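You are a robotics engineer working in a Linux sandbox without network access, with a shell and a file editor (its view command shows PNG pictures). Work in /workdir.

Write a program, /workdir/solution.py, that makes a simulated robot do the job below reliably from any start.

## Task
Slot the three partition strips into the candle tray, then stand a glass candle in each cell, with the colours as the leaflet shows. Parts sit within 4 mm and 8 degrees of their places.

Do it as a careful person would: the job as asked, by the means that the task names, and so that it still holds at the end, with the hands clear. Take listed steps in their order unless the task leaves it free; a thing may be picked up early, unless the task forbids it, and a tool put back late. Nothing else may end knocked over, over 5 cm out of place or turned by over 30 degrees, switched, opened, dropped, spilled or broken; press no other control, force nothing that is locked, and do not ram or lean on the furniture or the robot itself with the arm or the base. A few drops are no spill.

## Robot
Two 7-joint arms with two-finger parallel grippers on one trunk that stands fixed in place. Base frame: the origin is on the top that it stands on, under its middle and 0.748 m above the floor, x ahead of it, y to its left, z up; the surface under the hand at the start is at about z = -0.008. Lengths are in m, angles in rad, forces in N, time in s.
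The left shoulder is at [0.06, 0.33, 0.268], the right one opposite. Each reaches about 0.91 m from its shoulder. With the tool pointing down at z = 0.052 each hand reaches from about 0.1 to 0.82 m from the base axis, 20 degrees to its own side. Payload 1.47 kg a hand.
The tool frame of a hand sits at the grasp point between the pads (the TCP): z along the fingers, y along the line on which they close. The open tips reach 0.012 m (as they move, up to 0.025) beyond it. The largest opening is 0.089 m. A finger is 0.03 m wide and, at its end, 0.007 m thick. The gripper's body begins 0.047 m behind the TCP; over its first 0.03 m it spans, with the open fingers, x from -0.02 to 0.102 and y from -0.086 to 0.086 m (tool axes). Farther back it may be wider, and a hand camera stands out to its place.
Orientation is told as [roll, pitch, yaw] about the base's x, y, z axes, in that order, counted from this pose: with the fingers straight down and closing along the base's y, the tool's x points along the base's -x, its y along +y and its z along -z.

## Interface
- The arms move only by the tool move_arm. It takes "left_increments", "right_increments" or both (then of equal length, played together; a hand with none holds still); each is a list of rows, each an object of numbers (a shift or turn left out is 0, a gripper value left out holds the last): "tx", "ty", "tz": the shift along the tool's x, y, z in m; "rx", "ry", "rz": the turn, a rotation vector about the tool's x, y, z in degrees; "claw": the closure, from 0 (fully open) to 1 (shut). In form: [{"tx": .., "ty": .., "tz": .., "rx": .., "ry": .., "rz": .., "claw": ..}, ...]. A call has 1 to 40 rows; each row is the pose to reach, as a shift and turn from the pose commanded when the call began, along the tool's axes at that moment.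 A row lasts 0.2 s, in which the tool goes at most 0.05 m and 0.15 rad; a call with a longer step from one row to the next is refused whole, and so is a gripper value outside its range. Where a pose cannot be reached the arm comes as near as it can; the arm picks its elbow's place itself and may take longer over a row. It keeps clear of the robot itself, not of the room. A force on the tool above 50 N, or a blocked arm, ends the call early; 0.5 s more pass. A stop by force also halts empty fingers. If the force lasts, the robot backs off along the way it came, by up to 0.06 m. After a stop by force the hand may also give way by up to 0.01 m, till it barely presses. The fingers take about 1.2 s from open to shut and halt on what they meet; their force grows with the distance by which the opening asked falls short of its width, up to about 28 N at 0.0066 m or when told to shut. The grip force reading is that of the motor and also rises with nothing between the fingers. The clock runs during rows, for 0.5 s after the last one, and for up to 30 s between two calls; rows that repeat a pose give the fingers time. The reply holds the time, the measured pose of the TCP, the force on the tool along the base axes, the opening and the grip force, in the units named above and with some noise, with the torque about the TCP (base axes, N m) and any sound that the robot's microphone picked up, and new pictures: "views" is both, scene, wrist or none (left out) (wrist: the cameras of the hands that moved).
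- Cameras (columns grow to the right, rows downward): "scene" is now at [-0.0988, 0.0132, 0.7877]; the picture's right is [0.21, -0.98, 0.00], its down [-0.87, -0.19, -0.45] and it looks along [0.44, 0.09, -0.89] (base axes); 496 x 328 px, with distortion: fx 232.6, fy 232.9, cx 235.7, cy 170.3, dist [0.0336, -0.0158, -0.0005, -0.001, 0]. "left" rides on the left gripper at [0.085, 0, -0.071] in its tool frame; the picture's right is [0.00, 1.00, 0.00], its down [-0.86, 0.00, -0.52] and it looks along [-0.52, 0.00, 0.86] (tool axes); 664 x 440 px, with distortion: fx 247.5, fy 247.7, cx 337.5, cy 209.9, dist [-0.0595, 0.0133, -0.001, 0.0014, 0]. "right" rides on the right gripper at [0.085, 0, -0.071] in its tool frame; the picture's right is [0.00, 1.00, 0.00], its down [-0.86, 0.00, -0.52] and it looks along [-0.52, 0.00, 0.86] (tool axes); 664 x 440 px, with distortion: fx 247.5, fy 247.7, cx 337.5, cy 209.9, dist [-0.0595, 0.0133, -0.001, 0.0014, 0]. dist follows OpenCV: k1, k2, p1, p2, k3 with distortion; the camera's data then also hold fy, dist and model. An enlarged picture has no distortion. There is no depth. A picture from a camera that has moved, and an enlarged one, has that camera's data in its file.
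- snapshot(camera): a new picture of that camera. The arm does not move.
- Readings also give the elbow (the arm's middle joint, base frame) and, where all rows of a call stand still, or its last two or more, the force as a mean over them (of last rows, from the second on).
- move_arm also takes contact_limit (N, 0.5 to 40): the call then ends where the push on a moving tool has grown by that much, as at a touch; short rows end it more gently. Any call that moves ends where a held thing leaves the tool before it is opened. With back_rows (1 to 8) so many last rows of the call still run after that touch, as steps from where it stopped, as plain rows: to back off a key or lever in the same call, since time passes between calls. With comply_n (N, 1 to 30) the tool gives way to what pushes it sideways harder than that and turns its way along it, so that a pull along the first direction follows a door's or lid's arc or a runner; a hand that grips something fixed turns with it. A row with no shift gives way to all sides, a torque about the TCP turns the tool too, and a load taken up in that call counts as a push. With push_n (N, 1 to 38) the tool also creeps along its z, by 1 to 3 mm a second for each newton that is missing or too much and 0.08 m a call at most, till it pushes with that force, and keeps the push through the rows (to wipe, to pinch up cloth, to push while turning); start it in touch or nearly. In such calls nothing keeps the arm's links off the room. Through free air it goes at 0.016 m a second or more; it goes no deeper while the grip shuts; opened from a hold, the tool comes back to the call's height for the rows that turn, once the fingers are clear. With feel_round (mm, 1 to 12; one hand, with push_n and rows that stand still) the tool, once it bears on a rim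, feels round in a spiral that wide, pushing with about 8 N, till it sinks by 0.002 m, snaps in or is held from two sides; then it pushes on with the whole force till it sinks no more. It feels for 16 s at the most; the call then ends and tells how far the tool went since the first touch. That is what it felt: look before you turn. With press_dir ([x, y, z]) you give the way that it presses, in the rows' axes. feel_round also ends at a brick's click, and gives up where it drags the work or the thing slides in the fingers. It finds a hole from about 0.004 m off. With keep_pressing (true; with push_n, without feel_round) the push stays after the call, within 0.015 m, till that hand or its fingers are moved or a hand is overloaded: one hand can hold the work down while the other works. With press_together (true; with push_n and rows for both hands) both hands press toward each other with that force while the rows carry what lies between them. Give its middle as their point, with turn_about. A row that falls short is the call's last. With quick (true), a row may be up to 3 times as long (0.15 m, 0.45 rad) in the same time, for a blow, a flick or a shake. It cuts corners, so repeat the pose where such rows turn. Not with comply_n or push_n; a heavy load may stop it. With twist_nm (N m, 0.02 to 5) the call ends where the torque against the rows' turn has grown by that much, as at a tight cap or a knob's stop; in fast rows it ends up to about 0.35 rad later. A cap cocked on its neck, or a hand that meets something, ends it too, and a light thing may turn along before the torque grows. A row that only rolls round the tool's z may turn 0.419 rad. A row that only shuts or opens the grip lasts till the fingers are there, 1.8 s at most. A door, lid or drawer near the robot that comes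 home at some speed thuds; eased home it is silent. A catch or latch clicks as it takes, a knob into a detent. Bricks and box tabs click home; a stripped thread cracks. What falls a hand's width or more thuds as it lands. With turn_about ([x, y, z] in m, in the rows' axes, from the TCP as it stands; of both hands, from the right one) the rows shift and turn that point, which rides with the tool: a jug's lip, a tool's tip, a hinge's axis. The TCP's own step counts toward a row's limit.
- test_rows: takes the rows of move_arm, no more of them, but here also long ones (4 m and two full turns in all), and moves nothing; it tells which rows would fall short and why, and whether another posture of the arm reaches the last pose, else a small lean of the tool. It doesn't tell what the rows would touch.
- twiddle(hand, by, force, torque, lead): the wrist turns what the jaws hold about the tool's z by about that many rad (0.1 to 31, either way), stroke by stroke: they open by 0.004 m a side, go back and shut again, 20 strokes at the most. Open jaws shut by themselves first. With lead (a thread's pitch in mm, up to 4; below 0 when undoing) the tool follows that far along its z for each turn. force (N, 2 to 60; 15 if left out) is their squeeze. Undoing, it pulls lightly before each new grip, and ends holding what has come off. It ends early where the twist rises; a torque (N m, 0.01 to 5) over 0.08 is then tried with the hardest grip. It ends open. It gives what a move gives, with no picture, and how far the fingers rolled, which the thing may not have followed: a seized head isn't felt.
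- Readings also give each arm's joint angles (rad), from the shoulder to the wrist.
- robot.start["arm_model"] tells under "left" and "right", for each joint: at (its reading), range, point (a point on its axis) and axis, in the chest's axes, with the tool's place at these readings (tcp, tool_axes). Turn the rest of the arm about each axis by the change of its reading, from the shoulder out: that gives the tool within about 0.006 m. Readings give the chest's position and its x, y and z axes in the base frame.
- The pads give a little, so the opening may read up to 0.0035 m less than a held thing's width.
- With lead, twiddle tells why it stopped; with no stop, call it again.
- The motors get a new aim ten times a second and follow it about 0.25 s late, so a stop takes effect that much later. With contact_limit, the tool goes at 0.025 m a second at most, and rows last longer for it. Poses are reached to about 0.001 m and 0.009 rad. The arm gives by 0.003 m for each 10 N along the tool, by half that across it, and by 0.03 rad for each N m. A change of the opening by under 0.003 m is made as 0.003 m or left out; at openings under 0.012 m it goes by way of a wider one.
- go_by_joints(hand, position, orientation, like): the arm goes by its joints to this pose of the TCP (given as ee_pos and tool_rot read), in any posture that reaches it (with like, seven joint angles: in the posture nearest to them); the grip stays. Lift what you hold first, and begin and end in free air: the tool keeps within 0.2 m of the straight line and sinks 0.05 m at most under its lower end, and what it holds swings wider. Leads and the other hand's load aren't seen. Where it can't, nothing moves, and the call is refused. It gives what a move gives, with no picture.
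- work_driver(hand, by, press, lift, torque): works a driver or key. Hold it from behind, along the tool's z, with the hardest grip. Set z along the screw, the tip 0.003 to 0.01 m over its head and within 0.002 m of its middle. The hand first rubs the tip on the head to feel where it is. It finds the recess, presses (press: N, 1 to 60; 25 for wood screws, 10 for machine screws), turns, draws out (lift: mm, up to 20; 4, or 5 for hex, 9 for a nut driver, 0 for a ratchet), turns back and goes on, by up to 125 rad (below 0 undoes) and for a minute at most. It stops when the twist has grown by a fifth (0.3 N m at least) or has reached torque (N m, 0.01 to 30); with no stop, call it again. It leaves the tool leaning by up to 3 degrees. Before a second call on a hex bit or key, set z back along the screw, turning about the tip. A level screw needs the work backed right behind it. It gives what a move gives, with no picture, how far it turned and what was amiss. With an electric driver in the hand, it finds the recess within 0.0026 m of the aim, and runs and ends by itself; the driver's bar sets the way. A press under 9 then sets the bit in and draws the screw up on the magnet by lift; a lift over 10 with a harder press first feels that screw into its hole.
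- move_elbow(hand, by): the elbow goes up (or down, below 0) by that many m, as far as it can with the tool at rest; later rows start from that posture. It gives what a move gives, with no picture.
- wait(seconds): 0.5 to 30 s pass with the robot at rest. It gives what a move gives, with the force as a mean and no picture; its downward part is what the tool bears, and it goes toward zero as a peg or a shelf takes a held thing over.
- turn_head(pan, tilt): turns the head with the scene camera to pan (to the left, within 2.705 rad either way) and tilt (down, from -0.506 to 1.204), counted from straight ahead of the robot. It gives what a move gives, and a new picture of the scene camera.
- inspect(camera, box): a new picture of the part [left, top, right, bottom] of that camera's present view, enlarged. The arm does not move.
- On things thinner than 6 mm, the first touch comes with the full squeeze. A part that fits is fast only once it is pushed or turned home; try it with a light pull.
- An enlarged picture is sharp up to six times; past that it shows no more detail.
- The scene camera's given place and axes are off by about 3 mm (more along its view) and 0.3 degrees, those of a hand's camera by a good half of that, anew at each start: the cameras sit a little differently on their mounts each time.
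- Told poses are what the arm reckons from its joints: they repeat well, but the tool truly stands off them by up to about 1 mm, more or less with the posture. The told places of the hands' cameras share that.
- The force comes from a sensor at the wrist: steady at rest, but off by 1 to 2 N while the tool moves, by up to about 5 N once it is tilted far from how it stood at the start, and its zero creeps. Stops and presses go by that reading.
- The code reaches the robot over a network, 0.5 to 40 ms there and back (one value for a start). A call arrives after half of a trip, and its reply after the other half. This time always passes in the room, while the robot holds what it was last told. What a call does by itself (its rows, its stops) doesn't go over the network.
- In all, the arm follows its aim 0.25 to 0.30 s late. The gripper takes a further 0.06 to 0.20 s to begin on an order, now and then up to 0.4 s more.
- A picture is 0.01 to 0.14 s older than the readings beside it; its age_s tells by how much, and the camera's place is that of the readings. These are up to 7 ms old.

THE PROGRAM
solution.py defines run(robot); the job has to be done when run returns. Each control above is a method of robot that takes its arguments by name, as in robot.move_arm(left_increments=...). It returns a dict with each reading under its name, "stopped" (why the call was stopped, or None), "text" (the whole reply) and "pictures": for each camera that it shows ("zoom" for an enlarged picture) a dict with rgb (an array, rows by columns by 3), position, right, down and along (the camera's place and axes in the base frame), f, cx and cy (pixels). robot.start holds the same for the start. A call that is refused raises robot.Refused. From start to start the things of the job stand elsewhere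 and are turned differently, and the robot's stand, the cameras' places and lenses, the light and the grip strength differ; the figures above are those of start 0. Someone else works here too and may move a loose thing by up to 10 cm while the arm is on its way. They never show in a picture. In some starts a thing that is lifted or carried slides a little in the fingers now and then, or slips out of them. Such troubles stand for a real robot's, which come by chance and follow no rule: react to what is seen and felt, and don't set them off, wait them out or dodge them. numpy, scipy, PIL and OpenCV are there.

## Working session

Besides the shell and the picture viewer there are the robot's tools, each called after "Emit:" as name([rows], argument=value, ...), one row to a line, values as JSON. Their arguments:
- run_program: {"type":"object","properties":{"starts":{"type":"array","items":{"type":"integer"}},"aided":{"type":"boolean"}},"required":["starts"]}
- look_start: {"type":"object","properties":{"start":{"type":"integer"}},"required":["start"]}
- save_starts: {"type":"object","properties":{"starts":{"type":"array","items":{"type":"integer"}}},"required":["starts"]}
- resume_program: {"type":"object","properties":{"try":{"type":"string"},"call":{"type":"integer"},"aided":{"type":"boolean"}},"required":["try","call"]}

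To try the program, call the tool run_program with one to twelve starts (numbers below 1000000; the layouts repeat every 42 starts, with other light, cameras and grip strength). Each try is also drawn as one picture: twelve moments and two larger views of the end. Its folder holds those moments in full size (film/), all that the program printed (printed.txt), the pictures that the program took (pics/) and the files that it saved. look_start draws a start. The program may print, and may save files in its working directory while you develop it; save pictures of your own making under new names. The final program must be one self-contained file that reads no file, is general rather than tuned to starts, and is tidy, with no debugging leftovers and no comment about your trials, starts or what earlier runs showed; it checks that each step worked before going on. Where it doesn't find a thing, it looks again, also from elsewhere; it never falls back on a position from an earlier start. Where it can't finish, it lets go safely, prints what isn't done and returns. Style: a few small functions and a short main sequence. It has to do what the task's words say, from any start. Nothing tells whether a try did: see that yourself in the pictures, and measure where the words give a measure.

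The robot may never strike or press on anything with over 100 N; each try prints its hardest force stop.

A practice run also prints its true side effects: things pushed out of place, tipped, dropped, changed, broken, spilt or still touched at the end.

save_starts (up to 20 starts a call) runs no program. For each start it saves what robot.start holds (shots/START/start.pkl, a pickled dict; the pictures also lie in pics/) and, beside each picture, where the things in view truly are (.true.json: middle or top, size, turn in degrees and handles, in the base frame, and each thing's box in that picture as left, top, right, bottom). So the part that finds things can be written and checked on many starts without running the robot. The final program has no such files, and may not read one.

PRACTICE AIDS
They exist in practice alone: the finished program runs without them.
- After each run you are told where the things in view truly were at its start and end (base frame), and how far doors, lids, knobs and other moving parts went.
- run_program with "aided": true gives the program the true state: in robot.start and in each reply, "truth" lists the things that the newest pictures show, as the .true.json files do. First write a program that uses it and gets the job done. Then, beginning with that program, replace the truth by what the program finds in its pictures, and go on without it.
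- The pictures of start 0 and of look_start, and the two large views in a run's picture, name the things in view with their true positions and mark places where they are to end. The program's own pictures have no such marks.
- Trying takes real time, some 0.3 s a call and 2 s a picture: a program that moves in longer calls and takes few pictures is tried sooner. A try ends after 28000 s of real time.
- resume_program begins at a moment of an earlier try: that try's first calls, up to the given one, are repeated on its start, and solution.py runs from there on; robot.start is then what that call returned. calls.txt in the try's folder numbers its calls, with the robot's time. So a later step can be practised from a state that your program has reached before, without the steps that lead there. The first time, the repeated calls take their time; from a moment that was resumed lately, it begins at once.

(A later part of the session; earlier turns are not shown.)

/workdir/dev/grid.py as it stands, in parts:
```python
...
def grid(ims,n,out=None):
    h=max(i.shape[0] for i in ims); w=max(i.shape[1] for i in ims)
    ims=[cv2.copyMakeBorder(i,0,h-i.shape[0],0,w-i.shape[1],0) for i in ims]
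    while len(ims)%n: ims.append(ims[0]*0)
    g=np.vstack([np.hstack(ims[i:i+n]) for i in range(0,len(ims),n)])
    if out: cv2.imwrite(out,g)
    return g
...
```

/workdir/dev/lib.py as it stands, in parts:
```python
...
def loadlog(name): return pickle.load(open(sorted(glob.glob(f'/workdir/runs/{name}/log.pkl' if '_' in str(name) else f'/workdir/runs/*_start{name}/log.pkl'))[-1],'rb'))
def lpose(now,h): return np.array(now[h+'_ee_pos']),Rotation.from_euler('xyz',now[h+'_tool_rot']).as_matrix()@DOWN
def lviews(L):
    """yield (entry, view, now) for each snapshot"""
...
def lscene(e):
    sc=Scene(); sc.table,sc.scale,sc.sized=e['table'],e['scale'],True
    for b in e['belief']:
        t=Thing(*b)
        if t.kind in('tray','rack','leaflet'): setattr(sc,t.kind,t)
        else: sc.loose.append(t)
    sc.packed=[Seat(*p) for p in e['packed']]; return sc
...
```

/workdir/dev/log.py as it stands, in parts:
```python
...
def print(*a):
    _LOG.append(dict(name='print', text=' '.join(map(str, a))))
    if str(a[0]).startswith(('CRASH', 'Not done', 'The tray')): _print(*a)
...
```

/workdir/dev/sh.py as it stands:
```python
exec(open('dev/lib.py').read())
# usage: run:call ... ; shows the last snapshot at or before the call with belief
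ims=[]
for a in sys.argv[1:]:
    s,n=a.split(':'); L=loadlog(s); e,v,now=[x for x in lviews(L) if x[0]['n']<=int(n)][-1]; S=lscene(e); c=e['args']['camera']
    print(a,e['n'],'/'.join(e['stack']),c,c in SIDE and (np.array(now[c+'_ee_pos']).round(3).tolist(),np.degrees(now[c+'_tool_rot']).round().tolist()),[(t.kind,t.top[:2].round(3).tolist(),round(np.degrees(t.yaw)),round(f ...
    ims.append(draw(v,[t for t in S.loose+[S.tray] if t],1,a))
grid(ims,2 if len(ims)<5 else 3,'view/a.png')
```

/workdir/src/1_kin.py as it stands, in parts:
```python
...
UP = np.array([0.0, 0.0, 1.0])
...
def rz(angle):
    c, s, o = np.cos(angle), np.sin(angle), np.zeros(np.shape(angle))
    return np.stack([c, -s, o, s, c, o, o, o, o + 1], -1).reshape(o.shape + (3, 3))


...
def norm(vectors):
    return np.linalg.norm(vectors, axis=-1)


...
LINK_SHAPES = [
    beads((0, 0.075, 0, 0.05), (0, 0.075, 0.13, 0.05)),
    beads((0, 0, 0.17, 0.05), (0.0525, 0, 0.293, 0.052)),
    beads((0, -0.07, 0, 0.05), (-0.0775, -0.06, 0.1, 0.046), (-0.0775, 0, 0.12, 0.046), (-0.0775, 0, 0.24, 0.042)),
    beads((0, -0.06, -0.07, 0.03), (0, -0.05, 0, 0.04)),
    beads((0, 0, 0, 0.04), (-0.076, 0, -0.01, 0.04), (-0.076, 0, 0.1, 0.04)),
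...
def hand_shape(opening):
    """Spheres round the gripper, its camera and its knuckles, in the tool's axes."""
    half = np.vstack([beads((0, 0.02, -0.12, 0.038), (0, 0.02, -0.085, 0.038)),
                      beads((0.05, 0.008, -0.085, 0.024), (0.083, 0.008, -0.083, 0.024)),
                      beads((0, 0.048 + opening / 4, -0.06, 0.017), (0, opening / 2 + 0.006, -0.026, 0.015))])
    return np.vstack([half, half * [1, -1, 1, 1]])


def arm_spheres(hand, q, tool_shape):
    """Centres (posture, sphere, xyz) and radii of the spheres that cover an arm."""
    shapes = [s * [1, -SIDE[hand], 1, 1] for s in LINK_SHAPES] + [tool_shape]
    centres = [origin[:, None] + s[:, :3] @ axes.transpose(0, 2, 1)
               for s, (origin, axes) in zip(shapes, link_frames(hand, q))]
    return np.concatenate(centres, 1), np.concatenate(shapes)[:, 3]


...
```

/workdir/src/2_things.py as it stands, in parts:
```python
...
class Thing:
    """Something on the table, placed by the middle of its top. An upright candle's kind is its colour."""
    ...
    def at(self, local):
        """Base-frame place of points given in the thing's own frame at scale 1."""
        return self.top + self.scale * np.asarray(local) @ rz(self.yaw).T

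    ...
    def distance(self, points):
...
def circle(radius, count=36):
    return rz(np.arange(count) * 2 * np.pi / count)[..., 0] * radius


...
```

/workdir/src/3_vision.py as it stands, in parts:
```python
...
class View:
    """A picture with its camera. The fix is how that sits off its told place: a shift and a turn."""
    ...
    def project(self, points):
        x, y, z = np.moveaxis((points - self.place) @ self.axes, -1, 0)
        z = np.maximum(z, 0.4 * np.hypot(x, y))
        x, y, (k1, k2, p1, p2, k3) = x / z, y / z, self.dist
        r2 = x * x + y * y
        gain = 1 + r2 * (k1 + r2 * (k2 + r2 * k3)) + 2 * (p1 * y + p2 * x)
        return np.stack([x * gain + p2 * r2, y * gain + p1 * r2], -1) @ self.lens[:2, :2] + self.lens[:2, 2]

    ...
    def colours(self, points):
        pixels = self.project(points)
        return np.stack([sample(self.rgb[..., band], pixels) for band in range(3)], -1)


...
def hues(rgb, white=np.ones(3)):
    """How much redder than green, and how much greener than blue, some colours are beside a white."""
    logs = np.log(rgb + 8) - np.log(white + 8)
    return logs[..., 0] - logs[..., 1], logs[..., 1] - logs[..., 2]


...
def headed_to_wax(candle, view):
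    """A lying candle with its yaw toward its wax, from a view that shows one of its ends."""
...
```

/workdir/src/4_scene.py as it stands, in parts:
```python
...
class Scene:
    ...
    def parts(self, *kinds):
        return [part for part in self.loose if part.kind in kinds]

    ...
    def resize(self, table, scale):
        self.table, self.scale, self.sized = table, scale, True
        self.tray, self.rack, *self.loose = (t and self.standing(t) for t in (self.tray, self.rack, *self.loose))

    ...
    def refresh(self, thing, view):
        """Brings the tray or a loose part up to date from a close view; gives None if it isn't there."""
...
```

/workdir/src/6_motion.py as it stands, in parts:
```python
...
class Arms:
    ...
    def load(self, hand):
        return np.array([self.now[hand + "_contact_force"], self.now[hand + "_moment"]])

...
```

Emit:
run_program(starts=[21,26,28,29,7,16,8,17], aided=true)

```text
start 21: the program ran to its end; ended at 823 s after 524 calls; force stops 0; side effects: none; picture: runs/021_start21/film.png
truly, at the start (base frame, m): candle tray middle [0.234, -0.03, 0.012], turned -12.0 degrees; long partition strip middle [0.294, 0.172, 0.022], turned -84.0 degrees; short partition strip middle [0.21, 0.162, 0.022], turned -84.0 degrees; short partition strip middle [0.252, 0.167, 0.022], turned -84.0 degrees; glass candle middle [0.45, -0.206, 0.028], turned -41.0 degrees; glass candle middle [0.541, -0.308, 0.028], turned -85.0 degrees; glass candle middle [0.21, -0.196, 0.028], turned -35.0 degrees; glass candle middle [0.313, -0.174, 0.028], turned -59.0 degrees; glass candle middle [0.413, -0.119, 0.028], turned -26.0 degrees; glass candle middle [0.431, 0.031, 0.028], turned -116.0 degrees; leaflet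 middle [0.611, 0.033, 0.13], turned -87.0 degrees; partition strip carton middle [0.772, -0.514, 0.06], turned -80.0 degrees
truly, at the end (base frame, m): candle tray middle [0.236, -0.031, 0.012], turned -11.0 degrees; long partition strip middle [0.237, -0.031, 0.02], turned -11.0 degrees; short partition strip middle [0.265, -0.036, 0.02], turned -101.0 degrees; short partition strip middle [0.208, -0.025, 0.02], turned -101.0 degrees; glass candle middle [0.287, -0.071, 0.032], turned -38.0 degrees; glass candle middle [0.23, -0.06, 0.032], turned -156.0 degrees; glass candle middle [0.299, -0.013, 0.032], turned -94.0 degrees; glass candle middle [0.174, -0.048, 0.032], turned -86.0 degrees; glass candle middle [0.242, -0.002, 0.032], turned 37.0 degrees; glass candle middle [0.186, 0.009, 0.032], turned 55.0 degrees; partition strip carton middle [0.772, -0.514, 0.06], turned -80.0 degrees
The tray is packed.
colours yrbybr table -0.0080 scale 1.0460 real 857 cpu 46

start 26: the program ran to its end; ended at 815 s after 522 calls; force stops 0; side effects: none; picture: runs/021_start26/film.png
truly, at the start (base frame, m): candle tray middle [0.331, -0.149, 0.018], turned -77.0 degrees; long partition strip middle [0.276, 0.078, 0.028], turned -88.0 degrees; short partition strip middle [0.194, 0.076, 0.028], turned -88.0 degrees; short partition strip middle [0.235, 0.077, 0.028], turned -88.0 degrees; glass candle middle [0.206, -0.552, 0.033], turned -126.0 degrees; glass candle middle [0.102, -0.044, 0.033], turned 14.0 degrees; glass candle middle [0.277, -0.427, 0.033], turned 140.0 degrees; glass candle middle [0.158, -0.232, 0.033], turned 145.0 degrees; glass candle middle [0.057, -0.497, 0.033], turned 54.0 degrees; glass candle middle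 [0.361, 0.004, 0.033], turned -68.0 degrees; leaflet middle [0.565, -0.081, 0.126], turned -84.0 degrees
truly, at the end (base frame, m): candle tray middle [0.331, -0.147, 0.018], turned -77.0 degrees; long partition strip middle [0.331, -0.146, 0.026], turned -77.0 degrees; short partition strip middle [0.325, -0.119, 0.026], turned -168.0 degrees; short partition strip middle [0.337, -0.174, 0.026], turned -167.0 degrees; glass candle middle [0.315, -0.207, 0.037], turned 7.0 degrees; glass candle middle [0.359, -0.141, 0.037], turned -21.0 degrees; glass candle middle [0.291, -0.098, 0.037], turned -118.0 degrees; glass candle middle [0.37, -0.196, 0.037], turned -44.0 degrees; glass candle middle [0.304, -0.153, 0.037], turned 172.0 degrees; glass candle middle [0.347, -0.085, 0.037], turned 151.0 degrees; partition strip carton middle [0.701, -0.642, 0.072], turned -84.0 degrees
The tray is packed.
colours yrbybr table -0.0014 scale 1.0109 real 855 cpu 41

start 28: the program ran to its end; ended at 978 s after 623 calls; force stops 0; side effects: pressed on strip holder with the arm or base; picture: runs/021_start28/film.png
truly, at the start (base frame, m): candle tray middle [0.201, -0.01, 0.01], turned -125.0 degrees; long partition strip middle [0.316, 0.22, 0.02], turned -96.0 degrees; short partition strip middle [0.237, 0.229, 0.02], turned -96.0 degrees; short partition strip middle [0.277, 0.224, 0.02], turned -96.0 degrees; glass candle middle [0.034, -0.135, 0.025], turned 90.0 degrees; glass candle middle [0.227, -0.214, 0.025], turned 63.0 degrees; glass candle middle [0.246, -0.391, 0.025], turned 161.0 degrees; glass candle middle [0.313, -0.193, 0.025], turned 130.0 degrees; glass candle middle [0.104, -0.173, 0.025], turned 15.0 degrees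; glass candle middle [0.361, 0.018, 0.025], turned -167.0 degrees; leaflet middle [0.557, -0.05, 0.123], turned -83.0 degrees; partition strip carton middle [0.633, -0.555, 0.061], turned -92.0 degrees
truly, at the end (base frame, m): candle tray middle [0.203, -0.008, 0.01], turned -125.0 degrees; long partition strip middle [0.203, -0.008, 0.018], turned -125.0 degrees; short partition strip middle [0.187, -0.03, 0.018], turned -35.0 degrees; short partition strip middle [0.218, 0.015, 0.018], turned -35.0 degrees; glass candle middle [0.149, -0.039, 0.029], turned 85.0 degrees; glass candle middle [0.225, -0.024, 0.029], turned 85.0 degrees; glass candle middle [0.212, 0.052, 0.029], turned -99.0 degrees; glass candle middle [0.195, -0.07, 0.029], turned -130.0 degrees; glass candle middle [0.18, 0.008, 0.029], turned -50.0 degrees; glass candle middle [0.257, 0.022, 0.029], turned 178.0 degrees; partition strip carton middle [0.633, -0.555, 0.061], turned -92.0 degrees
The tray is packed.
colours yrbybr table -0.0085 scale 0.9880 real 995 cpu 50

start 29: the program ran to its end; ended at 763 s after 469 calls; force stops 0; side effects: none; picture: runs/021_start29/film.png
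truly, at the start (base frame, m): candle tray middle [0.263, -0.057, 0.019], turned -92.0 degrees; long partition strip middle [0.293, 0.216, 0.029], turned -86.0 degrees; short partition strip middle [0.213, 0.21, 0.029], turned -86.0 degrees; short partition strip middle [0.253, 0.213, 0.029], turned -86.0 degrees; glass candle middle [0.258, -0.271, 0.034], turned 123.0 degrees; glass candle middle [0.116, -0.133, 0.034], turned -41.0 degrees; glass candle middle [0.438, -0.211, 0.034], turned -94.0 degrees; glass candle middle [0.43, -0.089, 0.034], turned 151.0 degrees; glass candle middle [0.106, -0.048, 0.034], turned 34.0 degrees; glass candle middle [0.389, 0.005, 0.034], turned -27.0 degrees; leaflet middle [0.605, -0.041, 0.13], turned -91.0 degrees
truly, at the end (base frame, m): candle tray middle [0.26, -0.058, 0.019], turned -91.0 degrees; long partition strip middle [0.26, -0.057, 0.027], turned -91.0 degrees; short partition strip middle [0.26, -0.03, 0.027], turned 178.0 degrees; short partition strip middle [0.26, -0.085, 0.027], turned 179.0 degrees; glass candle middle [0.232, -0.113, 0.038], turned 92.0 degrees; glass candle middle [0.288, -0.058, 0.038], turned 123.0 degrees; glass candle middle [0.234, -0.002, 0.038], turned -66.0 degrees; glass candle middle [0.288, -0.115, 0.038], turned -108.0 degrees; glass candle middle [0.233, -0.056, 0.038], turned 17.0 degrees; glass candle middle [0.29, -0.003, 0.038], turned -129.0 degrees; partition strip carton middle [0.743, -0.49, 0.072], turned -82.0 degrees
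The tray is packed.
colours yrbybr table -0.0002 scale 1.0049 real 819 cpu 45

start 7: the program ran to its end; ended at 895 s after 566 calls; force stops 0; side effects: none; picture: runs/021_start7/film.png
truly, at the start (base frame, m): candle tray middle [0.216, -0.343, 0.014], turned 83.0 degrees; long partition strip middle [0.108, -0.545, 0.024], turned 85.0 degrees; short partition strip middle [0.183, -0.551, 0.024], turned 85.0 degrees; short partition strip middle [0.146, -0.548, 0.024], turned 85.0 degrees; glass candle middle [0.105, 0.029, 0.028], turned 167.0 degrees; glass candle middle [0.263, -0.113, 0.028], turned 59.0 degrees; glass candle middle [0.068, -0.219, 0.028], turned -33.0 degrees; glass candle middle [0.346, 0.024, 0.028], turned 104.0 degrees; glass candle middle [0.28, -0.205, 0.028], turned 178.0 degrees; glass candle middle [0.366, -0.13, 0.028], turned -60.0 degrees
truly, at the end (base frame, m): candle tray middle [0.217, -0.338, 0.014], turned 83.0 degrees; long partition strip middle [0.217, -0.338, 0.022], turned -97.0 degrees; short partition strip middle [0.214, -0.364, 0.022], turned 173.0 degrees; short partition strip middle [0.22, -0.312, 0.022], turned 173.0 degrees; glass candle middle [0.185, -0.386, 0.032], turned 116.0 degrees; glass candle middle [0.242, -0.341, 0.032], turned -176.0 degrees; glass candle middle [0.197, -0.283, 0.032], turned -50.0 degrees; glass candle middle [0.237, -0.393, 0.032], turned 34.0 degrees; glass candle middle [0.191, -0.335, 0.032], turned -144.0 degrees; glass candle middle [0.249, -0.29, 0.032], turned -153.0 degrees
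The tray is packed.
colours yrbybr table -0.0037 scale 0.9384 real 966 cpu 57

start 16: the program ran to its end; ended at 701 s after 442 calls; force stops 0; side effects: none; picture: runs/021_start16/film.png
truly, at the start (base frame, m): candle tray middle [0.071, 0.179, 0.013], turned 170.0 degrees; long partition strip middle [0.295, 0.26, 0.022], turned -86.0 degrees; short partition strip middle [0.218, 0.255, 0.022], turned -86.0 degrees; short partition strip middle [0.256, 0.258, 0.022], turned -86.0 degrees; glass candle middle [0.394, -0.215, 0.027], turned 160.0 degrees; glass candle middle [0.553, -0.258, 0.027], turned 95.0 degrees; glass candle middle [0.261, -0.247, 0.027], turned 20.0 degrees; glass candle middle [0.343, -0.319, 0.027], turned -86.0 degrees; glass candle middle [0.226, -0.142, 0.027], turned 123.0 degrees; glass candle middle [0.382, -0.011, 0.027], turned -51.0 degrees; leaflet middle [0.603, 0.049, 0.127], turned -83.0 degrees
truly, at the end (base frame, m): candle tray middle [0.069, 0.179, 0.013], turned 170.0 degrees; long partition strip middle [0.068, 0.179, 0.02], turned -10.0 degrees; short partition strip middle [0.095, 0.174, 0.02], turned 80.0 degrees; short partition strip middle [0.042, 0.183, 0.02], turned 80.0 degrees; glass candle middle [0.021, 0.214, 0.031], turned 149.0 degrees; glass candle middle [0.064, 0.153, 0.031], turned 29.0 degrees; glass candle middle [0.012, 0.163, 0.031], turned -36.0 degrees; glass candle middle [0.126, 0.195, 0.031], turned -142.0 degrees; glass candle middle [0.073, 0.206, 0.031], turned -20.0 degrees; glass candle middle [0.117, 0.142, 0.031], turned 41.0 degrees; partition strip carton middle [0.745, -0.445, 0.061], turned -82.0 degrees
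The tray is packed.
colours yrbybr table -0.0055 scale 0.9610 real 760 cpu 44

start 8: the program ran to its end; ended at 615 s after 396 calls; force stops 4, the hardest at 134 N; side effects: none; picture: runs/021_start8/film.png
truly, at the start (base frame, m): candle tray middle [0.229, -0.227, 0.017], turned 175.0 degrees; long partition strip middle [0.279, 0.021, 0.027], turned -83.0 degrees; short partition strip middle [0.198, 0.012, 0.027], turned -83.0 degrees; short partition strip middle [0.239, 0.017, 0.027], turned -83.0 degrees; glass candle middle [0.443, -0.569, 0.032], turned 66.0 degrees; glass candle middle [0.393, -0.315, 0.032], turned -113.0 degrees; glass candle middle [0.285, -0.566, 0.032], turned 172.0 degrees; glass candle middle [0.132, -0.452, 0.032], turned -55.0 degrees; glass candle middle [0.343, -0.075, 0.032], turned -67.0 degrees; glass candle middle [0.264, -0.383, 0.032], turned -51.0 degrees; leaflet middle [0.582, -0.248, 0.123], turned -88.0 degrees
truly, at the end (base frame, m): candle tray middle [0.23, -0.228, 0.017], turned 175.0 degrees; long partition strip middle [0.23, -0.228, 0.025], turned -5.0 degrees; short partition strip middle [0.258, -0.231, 0.025], turned -95.0 degrees; short partition strip middle [0.202, -0.226, 0.025], turned -95.0 degrees; glass candle middle [0.4, -0.505, 0.032], turned -4.0 degrees; glass candle middle [0.228, -0.257, 0.036], turned -118.0 degrees; glass candle middle [0.239, -0.57, 0.032], turned 65.0 degrees; glass candle middle [0.172, -0.251, 0.036], turned 46.0 degrees; glass candle middle [0.744, 0.225, 0.022], turned 29.0 degrees; glass candle middle [0.283, -0.261, 0.036], turned -26.0 degrees; partition strip carton middle [0.76, -0.663, 0.071], turned -79.0 degrees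; leaflet middle [0.582, -0.248, 0.123], turned -88.0 degrees
Not done: yellow candle at (0, -0.5), blue candle at (-1, -0.5), red candle at (1, -0.5)
colours yrbybr table -0.0021 scale 1.0157 real 645 cpu 37

start 17: the program ran to its end; ended at 2020 s after 1442 calls; force stops 0; side effects: none; picture: runs/021_start17/film.png
truly, at the start (base frame, m): candle tray middle [0.307, 0.031, 0.016], turned 166.0 degrees; long partition strip middle [0.271, 0.305, 0.026], turned -87.0 degrees; short partition strip middle [0.185, 0.3, 0.026], turned -87.0 degrees; short partition strip middle [0.228, 0.303, 0.026], turned -87.0 degrees; glass candle middle [-0.001, -0.134, 0.032], turned 63.0 degrees; glass candle middle [0.081, 0.114, 0.032], turned 124.0 degrees; glass candle middle [0.188, -0.229, 0.032], turned -110.0 degrees; glass candle middle [0.337, -0.193, 0.032], turned 157.0 degrees; glass candle middle [0.091, -0.131, 0.032], turned 2.0 degrees; glass candle middle [0.167, -0.137, 0.032], turned 112.0 degrees; leaflet middle [0.556, 0.105, 0.134], turned -82.0 degrees; partition strip carton middle [0.706, -0.408, 0.062], turned -83.0 degrees
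truly, at the end (base frame, m): candle tray middle [0.306, 0.033, 0.015], turned 167.0 degrees; long partition strip middle [0.306, 0.033, 0.024], turned 167.0 degrees; short partition strip middle [0.277, 0.04, 0.024], turned -103.0 degrees; short partition strip middle [0.334, 0.027, 0.024], turned -103.0 degrees; glass candle middle [0.357, -0.008, 0.036], turned -116.0 degrees; glass candle middle [0.152, 0.119, 0.032], turned -33.0 degrees; glass candle middle [0.24, 0.019, 0.036], turned 161.0 degrees; glass candle middle [0.282, -0.156, 0.032], turned 161.0 degrees; glass candle middle [0.299, 0.005, 0.036], turned -42.0 degrees; glass candle middle [0.236, -0.248, 0.032], turned -64.0 degrees; partition strip carton middle [0.706, -0.408, 0.062], turned -83.0 degrees
Not done: yellow candle at (0, -0.5), blue candle at (-1, -0.5), red candle at (1, -0.5)
colours yrbybr table -0.0046 scale 1.0717 real 1864 cpu 113
```

```bash
cd /workdir && python dev/rep.py 021_start8 | cut -c1-210 | head -40; python dev/rep.py 021_start28 | cut -c1-180 | head -30;  python dev/rep.py 021_start17 | cut -c1-150 | head -40
```

```text
== 021_start8 calls 396 dscale -0.29% dtable 0.4
   172 >> DEV dropped yellow [ 0.343 -0.074  0.067]
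   213 >> DEV dropped red [ 0.444 -0.571  0.067]
   250 >> DEV dropped blue [ 0.289 -0.567  0.067]
   325 >> yellow candle at (0, -0.5) no such part is seen
   370 >> yellow candle at (0, -0.5) the yellow candle isn't seen where it was
   370 >> yellow candle at (0, -0.5) no hand gets above the fallen candle
   372 6 find_parts/stand_up/hover_over STOP stopped (left hand): the force on the tool passed its limit at 58 N (the readings are from after the [0.7014, 0.2511, 0.1672]
   372 >> yellow candle at (0, -0.5) no hand gets above the fallen candle
   379 6 find_parts/stand_up/pick STOP stopped (left hand): the force on the tool passed its limit at 88 N (the readings are from after the [0.6906, 0.2864, 0.1797]
   379 >> yellow candle at (0, -0.5) the left hand doesn't get to the fallen candle
   379 >> yellow candle at (0, -0.5) no hand gets above the fallen candle
   379 >> yellow candle at (0, -0.5) no hand gets above the fallen candle
   383 6 find_parts/stand_up/pick STOP stopped (left hand): the force on the tool passed its limit at 66 N (the readings are from after the [0.697, 0.2664, 0.1689]
   383 >> yellow candle at (0, -0.5) the left hand doesn't get to the fallen candle
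   383 >> yellow candle at (0, -0.5) no hand gets above the fallen candle
   383 >> yellow candle at (0, -0.5) no hand gets above the fallen candle
   390 6 find_parts/stand_up/pick STOP stopped (left hand): the force on the tool passed its limit at 134 N (the readings are from after th [0.7118, 0.2324, 0.1545]
   390 >> yellow candle at (0, -0.5) the left hand doesn't get to the fallen candle
   390 >> yellow candle at (0, -0.5) no hand gets above the fallen candle
   396 >> Not done: yellow candle at (0, -0.5), blue candle at (-1, -0.5), red candle at (1, -0.5)
   proud 0.3 0.4 0.1
== 021_start28 calls 623 dscale -0.13% dtable 0.5
   197 >> DEV dropped yellow [ 0.225 -0.21   0.059]
   244 >> DEV dropped red [0.36  0.019 0.059]
   289 >> DEV dropped blue [ 0.312 -0.196  0.059]
   350 >> yellow candle at (0, -0.5) a candle had to be moved first
   363 >> yellow candle at (0, -0.5) the fallen candle isn't seen where it was
   374 >> yellow candle at (0, -0.5) the yellow candle isn't seen where it was
   414 6 find_parts/stand_up/put_down STOP stopped in row 24 (left hand): the arm was blocked (hand on something outside); the commanded pose i [0.3786, -0.0003, 0.0558]
   416 6 find_parts/stand_up/put_down STOP stopped in row 11 (left hand): the arm was blocked (hand on something outside); the commanded pose i [0.3785, -0.0008, 0.044]
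   418 6 find_parts/stand_up/put_down STOP stopped in row 4 (left hand): the arm was blocked (hand on something outside); the commanded pose is [0.3787, -0.0008, 0.0436]
   420 6 find_parts/stand_up/put_down STOP stopped in row 4 (left hand): the arm was blocked (hand on something outside); the commanded pose is [0.3789, -0.0009, 0.0432]
   422 6 find_parts/stand_up/put_down STOP stopped in row 4 (left hand): the arm was blocked (hand on something outside); the commanded pose is [0.379, -0.0009, 0.0427]
   424 6 find_parts/stand_up/put_down STOP stopped in row 4 (left hand): the arm was blocked (hand on something outside); the commanded pose is [0.3791, -0.001, 0.042]
   426 6 find_parts/stand_up/put_down STOP stopped in row 4 (left hand): the arm was blocked (hand on something outside); the commanded pose is [0.379, -0.0009, 0.0413]
   428 6 find_parts/stand_up/put_down STOP stopped in row 4 (left hand): the arm was blocked (hand on something outside); the commanded pose is [0.3793, -0.001, 0.0409]
   430 6 find_parts/stand_up/put_down STOP stopped in row 4 (left hand): the arm was blocked (hand on something outside); the commanded pose is [0.3786, -0.001, 0.0399]
   432 6 find_parts/stand_up/put_down STOP stopped in row 3 (left hand): the arm was blocked (hand on something outside); the commanded pose is [0.3787, -0.001, 0.04]
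   434 6 find_parts/stand_up/put_down STOP stopped in row 3 (left hand): the arm was blocked (hand on something outside); the commanded pose is [0.3787, -0.001, 0.0401]
   436 6 find_parts/stand_up/put_down STOP stopped in row 3 (left hand): the arm was blocked (hand on something outside); the commanded pose is [0.3788, -0.001, 0.0402]
   438 6 find_parts/stand_up/put_down STOP stopped in row 3 (left hand): the arm was blocked (hand on something outside); the commanded pose is [0.3788, -0.001, 0.0402]
   448 >> yellow candle at (0, -0.5) the yellow candle isn't seen where it was
   467 >> yellow candle at (0, -0.5) the fallen candle isn't seen where it was
   507 >> yellow candle at (0, -0.5) no such part is seen
   554 >> yellow candle at (0, -0.5) the yellow candle isn't seen where it was
   proud 0.1 -0.6 -0.6 c415 c417 c419 c421 c423 c425 c427 c429 c431 c433 c435 c437 c439
== 021_start17 calls 1442 dscale -0.13% dtable 0.3
   151 >> DEV dropped yellow [0.083 0.114 0.069]
   198 >> DEV dropped red [ 0.167 -0.139  0.069]
   212 >> red candle at (-1, 0.5) the red candle isn't seen where it was
   219 pick/pick/approach REFUSED it found no way there
   221 pick/pick/approach REFUSED it found no way there
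   255 >> DEV dropped blue [ 0.335 -0.193  0.069]
   315 >> yellow candle at (0, -0.5) the yellow candle isn't seen where it was
   346 >> yellow candle at (0, -0.5) a candle had to be moved first
   409 >> yellow candle at (0, -0.5) the yellow candle isn't seen where it was
   523 >> yellow candle at (0, -0.5) no such part is seen
   638 >> yellow candle at (0, -0.5) no such part is seen
   752 >> yellow candle at (0, -0.5) no such part is seen
   867 >> yellow candle at (0, -0.5) no such part is seen
   981 >> yellow candle at (0, -0.5) no such part is seen
   1095 >> yellow candle at (0, -0.5) no such part is seen
   1209 >> yellow candle at (0, -0.5) no such part is seen
   1323 >> yellow candle at (0, -0.5) no such part is seen
   1437 >> yellow candle at (0, -0.5) no such part is seen
   1442 >> Not done: yellow candle at (0, -0.5), blue candle at (-1, -0.5), red candle at (1, -0.5)
   proud c57 0.1 c92 c96 c100 -0.0 c128 0.0
```

View /workdir/runs/021_start8/film.png

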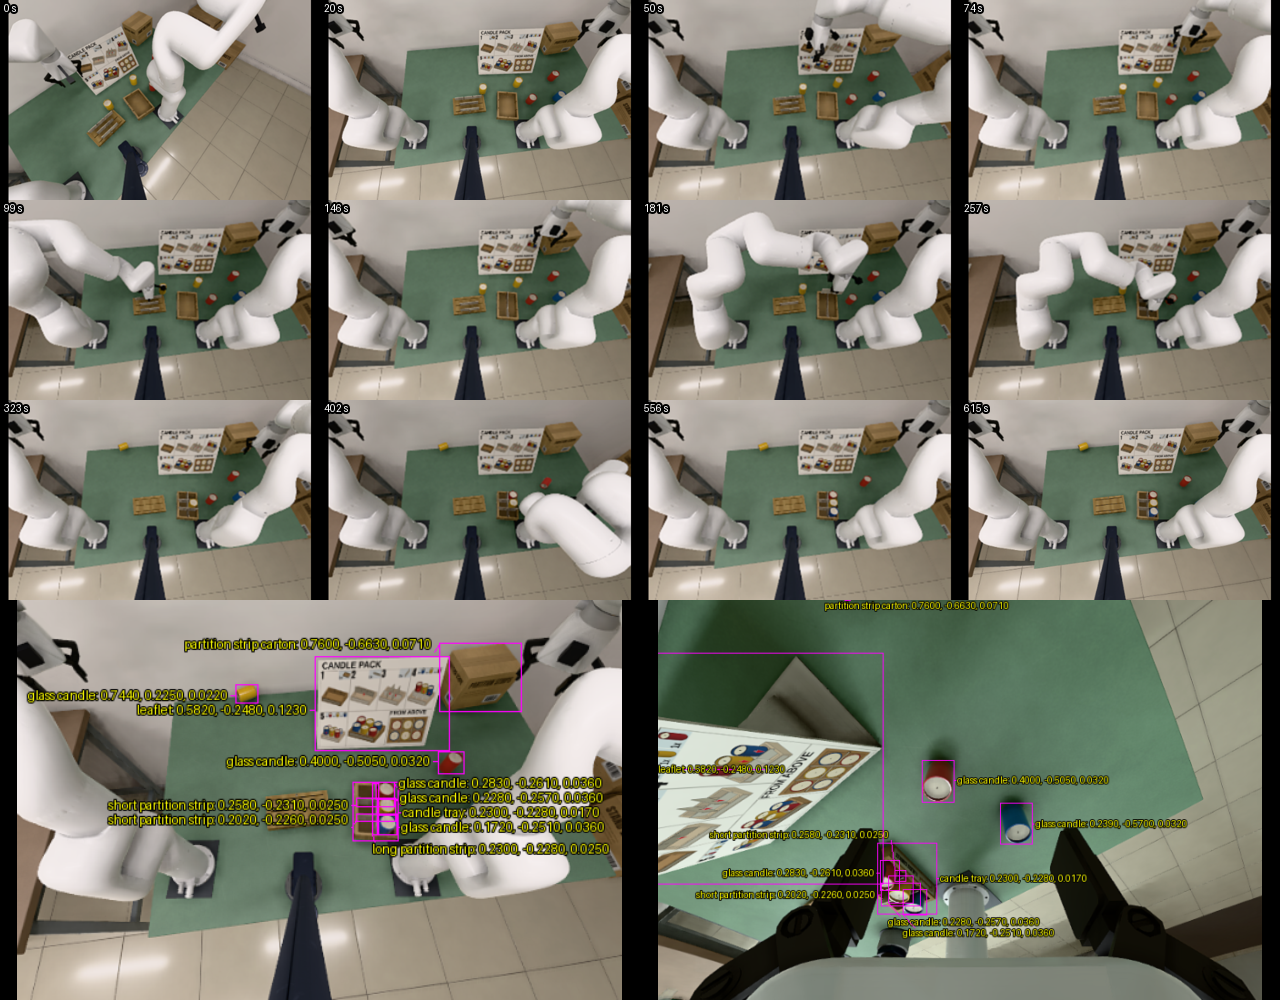

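```bash
cd /workdir && python - <<'EOF'
exec(open('dev/lib.py').read())
L=loadlog('021_start28')
for n in (412,413,414,416):
    e=[e for e in L if e.get('n')==n][0]; r=e['reply']
    if 'left_ee_pos' not in r: continue
    S=lscene(e); q=np.array(r['left_joint angles']); cen,rad=arm_spheres('left',q[None],hand_shape(.048))
    d=S.rack.distance(cen[0])-rad; print(n,'/'.join(e['stack'][-3:]),q,e['grip'][1],r['left_ee_pos'],np.degrees(r['left_tool_rot']).round(),r['left_contact_force'],r['left_moment'],'gap',d.min().round(4),d.argmin(),np.cumsum([len(s) for s in LINK_SHAPES]),cen[0][d.argmin()].round(3).tolist(),r['stopped'])
print(S.rack)
L=loadlog('021_start17')
for e in L:
    if e['name']=='snapshot' and 346<e['n']<530: print(e['n'],'/'.join(e['stack'][:4]),e['args']['camera'],[(b[0],b[1][:2].round(2).tolist()) for b in e['belief'][3:]])
EOF
```

```text
413 put_down/lower/line [ 0.05  0.86  0.16  2.33 -1.38 -1.16 -0.07] 1.2707963267948965 [0.3771, -0.0004, 0.077] [-1. 73. 90.] [0.1, 0.0, -1.5] [0.0, -0.02, -0.05] gap 0.0334 21 [ 4  8 17 21 27] [0.371, 0.258, 0.077] None
414 put_down/lower/line [ 0.05  0.93  0.16  2.29 -1.38 -1.16 -0.11] 1.2707963267948965 [0.3786, -0.0003, 0.0558] [-1. 73. 89.] [0.2, -0.1, -1.5] [0.0, -0.02, -0.06] gap 0.0149 21 [ 4  8 17 21 27] [0.369, 0.257, 0.056] stopped in row 24 (left hand): the arm was blocked (hand on something outside); the commanded pose is now the measured one
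416 put_down/lower/line [ 0.05  0.97  0.16  2.27 -1.38 -1.16 -0.14] 1.2707963267948965 [0.3785, -0.0008, 0.044] [-3. 73. 87.] [0.3, 0.0, -2.0] [-0.07, -0.01, -0.08] gap 0.0042 21 [ 4  8 17 21 27] [0.367, 0.257, 0.044] stopped in row 11 (left hand): the arm was blocked (hand on something outside); the commanded pose is now the measured one
Thing(kind='rack', top=array([0.28, 0.22, 0.01]), yaw=1.4579352864344415, scale=0.9879751079362412, taken_by_ends=False)
356 find_parts/stand_up/look right [('blue', [0.23, -0.07]), ('fallen', [0.23, -0.24]), ('fallen', [0.27, -0.15])]
359 find_parts/stand_up/pick/pick right [('blue', [0.23, -0.07]), ('fallen', [0.27, -0.15]), ('fallen', [0.23, -0.24])]
361 find_parts/stand_up/pick/pick right [('blue', [0.23, -0.07]), ('fallen', [0.27, -0.15]), ('fallen', [0.23, -0.24])]
374 find_parts/stand_up/put_down/glance right [('blue', [0.23, -0.07]), ('fallen', [0.27, -0.15]), ('yellow', [0.24, -0.25])]
379 find_parts/stand_up/look right [('blue', [0.23, -0.07]), ('fallen', [0.27, -0.15]), ('red', [0.24, -0.25])]
383 find_parts/stand_up/pick/pick right [('blue', [0.23, -0.07]), ('red', [0.24, -0.25]), ('fallen', [0.27, -0.15])]
385 find_parts/stand_up/pick/pick right [('blue', [0.23, -0.07]), ('red', [0.23, -0.25]), ('fallen', [0.27, -0.15])]
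399 find_parts/stand_up/put_down/glance right [('blue', [0.23, -0.07]), ('red', [0.23, -0.25]), ('yellow', [0.28, -0.16])]
409 pick/pick/approach/look left [('blue', [0.23, -0.07]), ('red', [0.23, -0.25]), ('yellow', [0.28, -0.16])]
414 find_parts/survey/glance/look scene [('blue', [0.23, -0.07]), ('red', [0.24, -0.25])]
420 find_parts/survey/glance/look right [('blue', [0.23, -0.07]), ('red', [0.23, -0.24]), ('blue', [0.28, -0.15])]
432 find_parts/survey/glance/look left [('blue', [0.23, -0.07]), ('red', [0.23, -0.24]), ('blue', [0.28, -0.15])]
444 find_parts/survey/glance/look right [('blue', [0.23, -0.07]), ('red', [0.24, -0.25]), ('blue', [0.28, -0.15])]
454 find_parts/survey/glance/look left [('blue', [0.23, -0.07]), ('blue', [0.28, -0.16]), ('red', [0.24, -0.25])]
465 find_parts/survey/glance/look right [('blue', [0.23, -0.07]), ('red', [0.23, -0.25]), ('blue', [0.28, -0.15])]
477 find_parts/survey/glance/look left [('blue', [0.23, -0.07]), ('red', [0.24, -0.25]), ('blue', [0.28, -0.15])]
488 find_parts/survey/glance/look right [('blue', [0.23, -0.07]), ('red', [0.24, -0.25]), ('blue', [0.28, -0.15])]
500 find_parts/survey/glance/look left [('blue', [0.23, -0.07]), ('red', [0.24, -0.25]), ('blue', [0.28, -0.15])]
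512 find_parts/survey/glance/look right [('blue', [0.23, -0.07]), ('red', [0.24, -0.25]), ('blue', [0.28, -0.15])]
523 find_parts/survey/glance/look left [('blue', [0.23, -0.07]), ('red', [0.24, -0.25]), ('blue', [0.28, -0.16])]
529 find_parts/survey/glance/look scene [('blue', [0.23, -0.07]), ('red', [0.23, -0.25]), ('blue', [0.28, -0.15])]
```

```bash
cd /workdir && python - <<'EOF'
exec(open('dev/lib.py').read())
L=loadlog('021_start17'); p=None
for e in L:
    if 'belief' in e and e['n']<420:
        b=[(b[0],b[1][:2].round(2).tolist()) for b in e['belief'] if b[0] in('leaflet','tray','rack')]
        if b!=p: print(e['n'],b); p=b
EOF
python dev/sh.py 021_start17:305 021_start17:315 021_start17:414 021_start17:420 | cut -c1-200
```

```text
1 []
13 [('tray', [0.3, 0.04]), ('leaflet', [0.55, 0.11])]
22 [('tray', [0.31, 0.03]), ('leaflet', [0.55, 0.11])]
30 [('tray', [0.3, 0.04]), ('leaflet', [0.55, 0.11])]
36 [('tray', [0.31, 0.03]), ('rack', [0.23, 0.31]), ('leaflet', [0.56, 0.11])]
73 [('tray', [0.31, 0.03]), ('rack', [0.23, 0.3]), ('leaflet', [0.56, 0.11])]
134 [('tray', [0.3, 0.03]), ('rack', [0.23, 0.3]), ('leaflet', [0.56, 0.11])]
156 [('tray', [0.3, 0.03]), ('rack', [0.23, 0.3]), ('leaflet', [0.55, 0.11])]
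180 [('tray', [0.31, 0.03]), ('rack', [0.23, 0.3]), ('leaflet', [0.55, 0.11])]
203 [('tray', [0.3, 0.03]), ('rack', [0.23, 0.3]), ('leaflet', [0.55, 0.11])]
236 [('tray', [0.31, 0.03]), ('rack', [0.23, 0.3]), ('leaflet', [0.55, 0.11])]
274 [('tray', [0.3, 0.03]), ('rack', [0.23, 0.3]), ('leaflet', [0.55, 0.11])]
347 [('tray', [0.31, 0.03]), ('rack', [0.23, 0.3]), ('leaflet', [0.55, 0.11])]
375 [('tray', [0.3, 0.03]), ('rack', [0.23, 0.3]), ('leaflet', [0.55, 0.11])]
415 [('tray', [0.3, 0.04]), ('rack', [0.23, 0.3]), ('leaflet', [0.55, 0.11])]
021_start17:305 304 find_parts/stand_up/put_down/glance/look left ([0.152, 0.11, 0.16], [0.0, -44.0, 90.0]) [('fallen', [0.228, -0.19], 137, 0.0), ('fallen', [0.272, -0.152], 147, 0.0)]
021_start17:315 315 pick/pick/approach/look right ([0.152, 0.123, 0.186], [0.0, 0.0, -90.0]) [('fallen', [0.228, -0.19], 137, 0.1), ('fallen', [0.272, -0.152], 147, 0.07)]
021_start17:414 414 find_parts/survey/glance/look scene False []
021_start17:420 420 find_parts/survey/glance/look right ([0.27, -0.021, 0.3], [-0.0, -0.0, 90.0]) []
```

View /workdir/view/a.png

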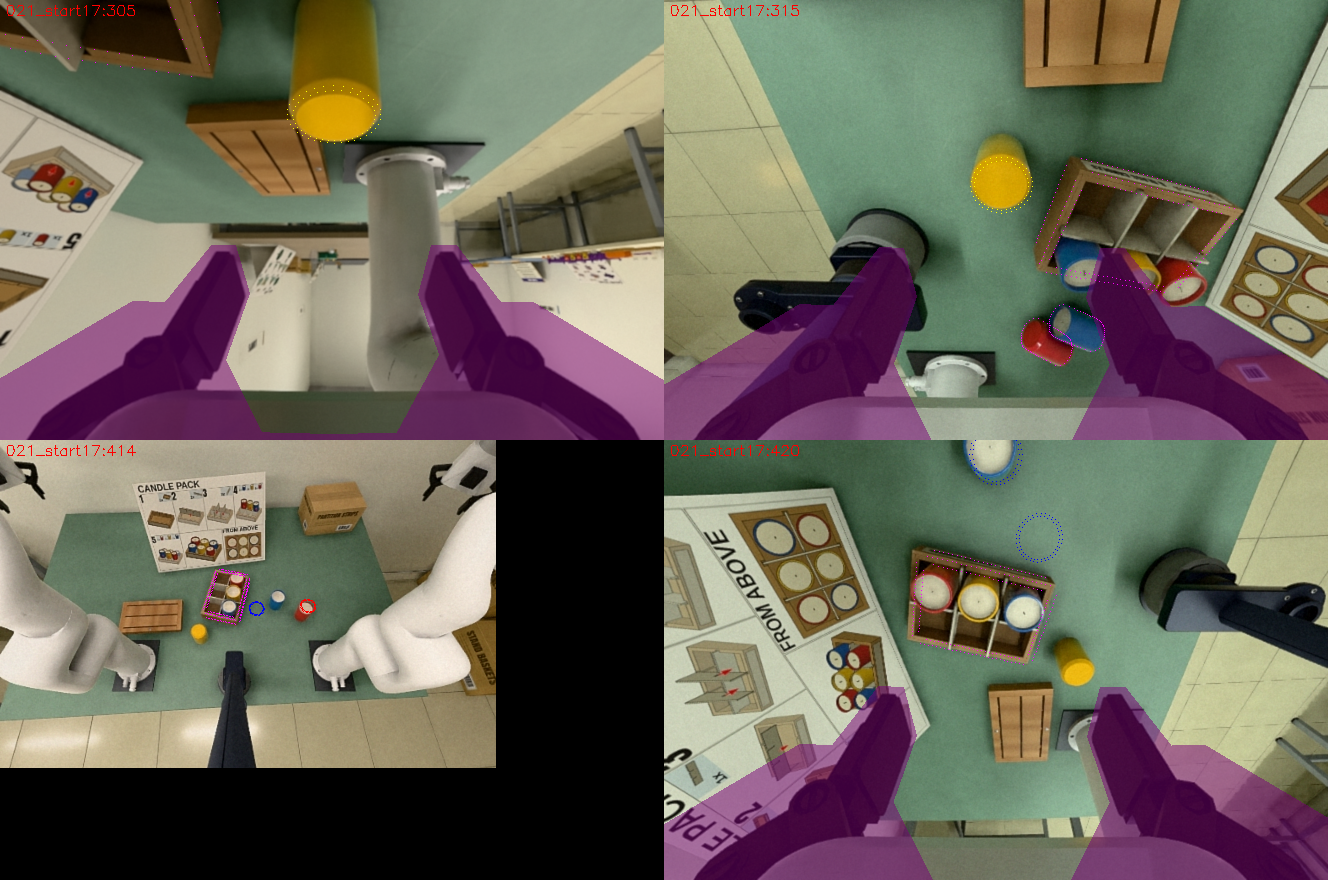

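```bash
cd /workdir && cat > dev/t25.py <<'EOF'
exec(open('dev/lib.py').read())
if len(sys.argv)>1:
    D=[]
    for f in sorted(glob.glob('runs/*/log.pkl')):
        name=f.split('/')[1]
        if int(name[:3])<17: continue
        L=loadlog(name)
        for e,v,now in lviews(L):
            if e['stack'][-2:]==['stand_up','look']:
                S=lscene(e); p,R=lpose(now,e['args']['camera']); c=min(S.parts('fallen'),key=lambda c:norm((c.top-p+0.07*R[:,0])[:2]))
                c=S.refresh(c,v)
                if c: D.append((name[:3]+'_'+name[9:]+':%d'%e['n'],c,v))
    pickle.dump([(n,(c.kind,c.top,c.yaw,c.scale),v.__dict__) for n,c,v in D],open('dev/wax.pkl','wb'))
ims=[]
for n,c,d in pickle.load(open('dev/wax.pkl','rb')):
    v=View.__new__(View); v.__dict__=d; c=Thing(*c); h=headed_to_wax(c,v)
    near=np.sign(((v.place-h.top)@rz(h.yaw))[0]); end=h.at(circle(.012)[:,::-1]+[near*.034,0,-.024])
    m=v.project(c.top-.024*UP).astype(int); im=np.pad(v.rgb[:,:,::-1],((60,60),(60,60),(0,0)))[m[1]:m[1]+120,m[0]+15:m[0]+105]; im=cv2.resize(im,None,fx=1.5,fy=1.5,interpolation=cv2.INTER_CUBIC)
    side=np.median(v.colours(h.at([(x,0,-.001) for x in np.linspace(-.02,.02,9)])),0); col=np.median(v.colours(end),0)
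    a,b=np.array(hues(side)),np.array(hues(col))
    cv2.putText(im,n,(2,12),0,0.4,(255,255,255),1); cv2.putText(im,('WAX' if near>0 else 'foot')+' %.2f'%(a@b/(a@a)),(2,174),0,0.5,(255,255,255),2); ims.append(im)
print(len(ims)); grid(ims[:72],12,'view/a.png')
EOF
python dev/t25.py all
```

```text
160
```

View /workdir/view/a.png

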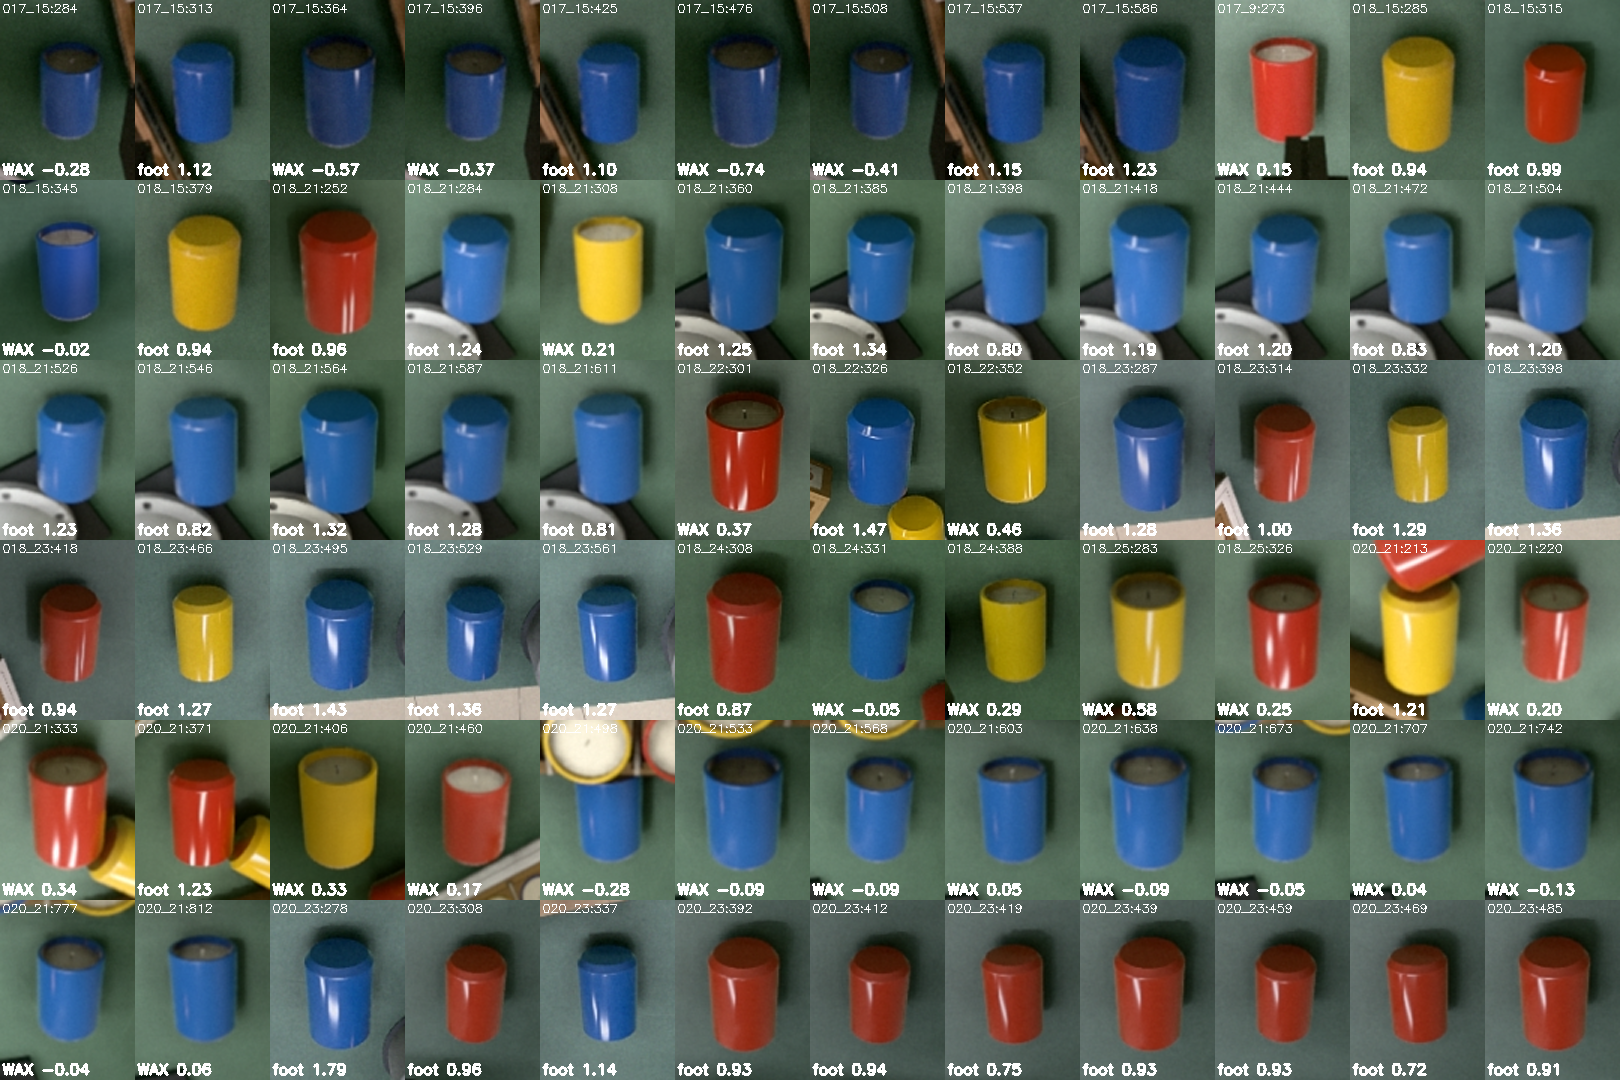

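```bash
cd /workdir && sed -i 's/grid(ims\[:72\],12/grid(ims[-36:],12/' dev/t25.py && python dev/t25.py
```

```text
160
```

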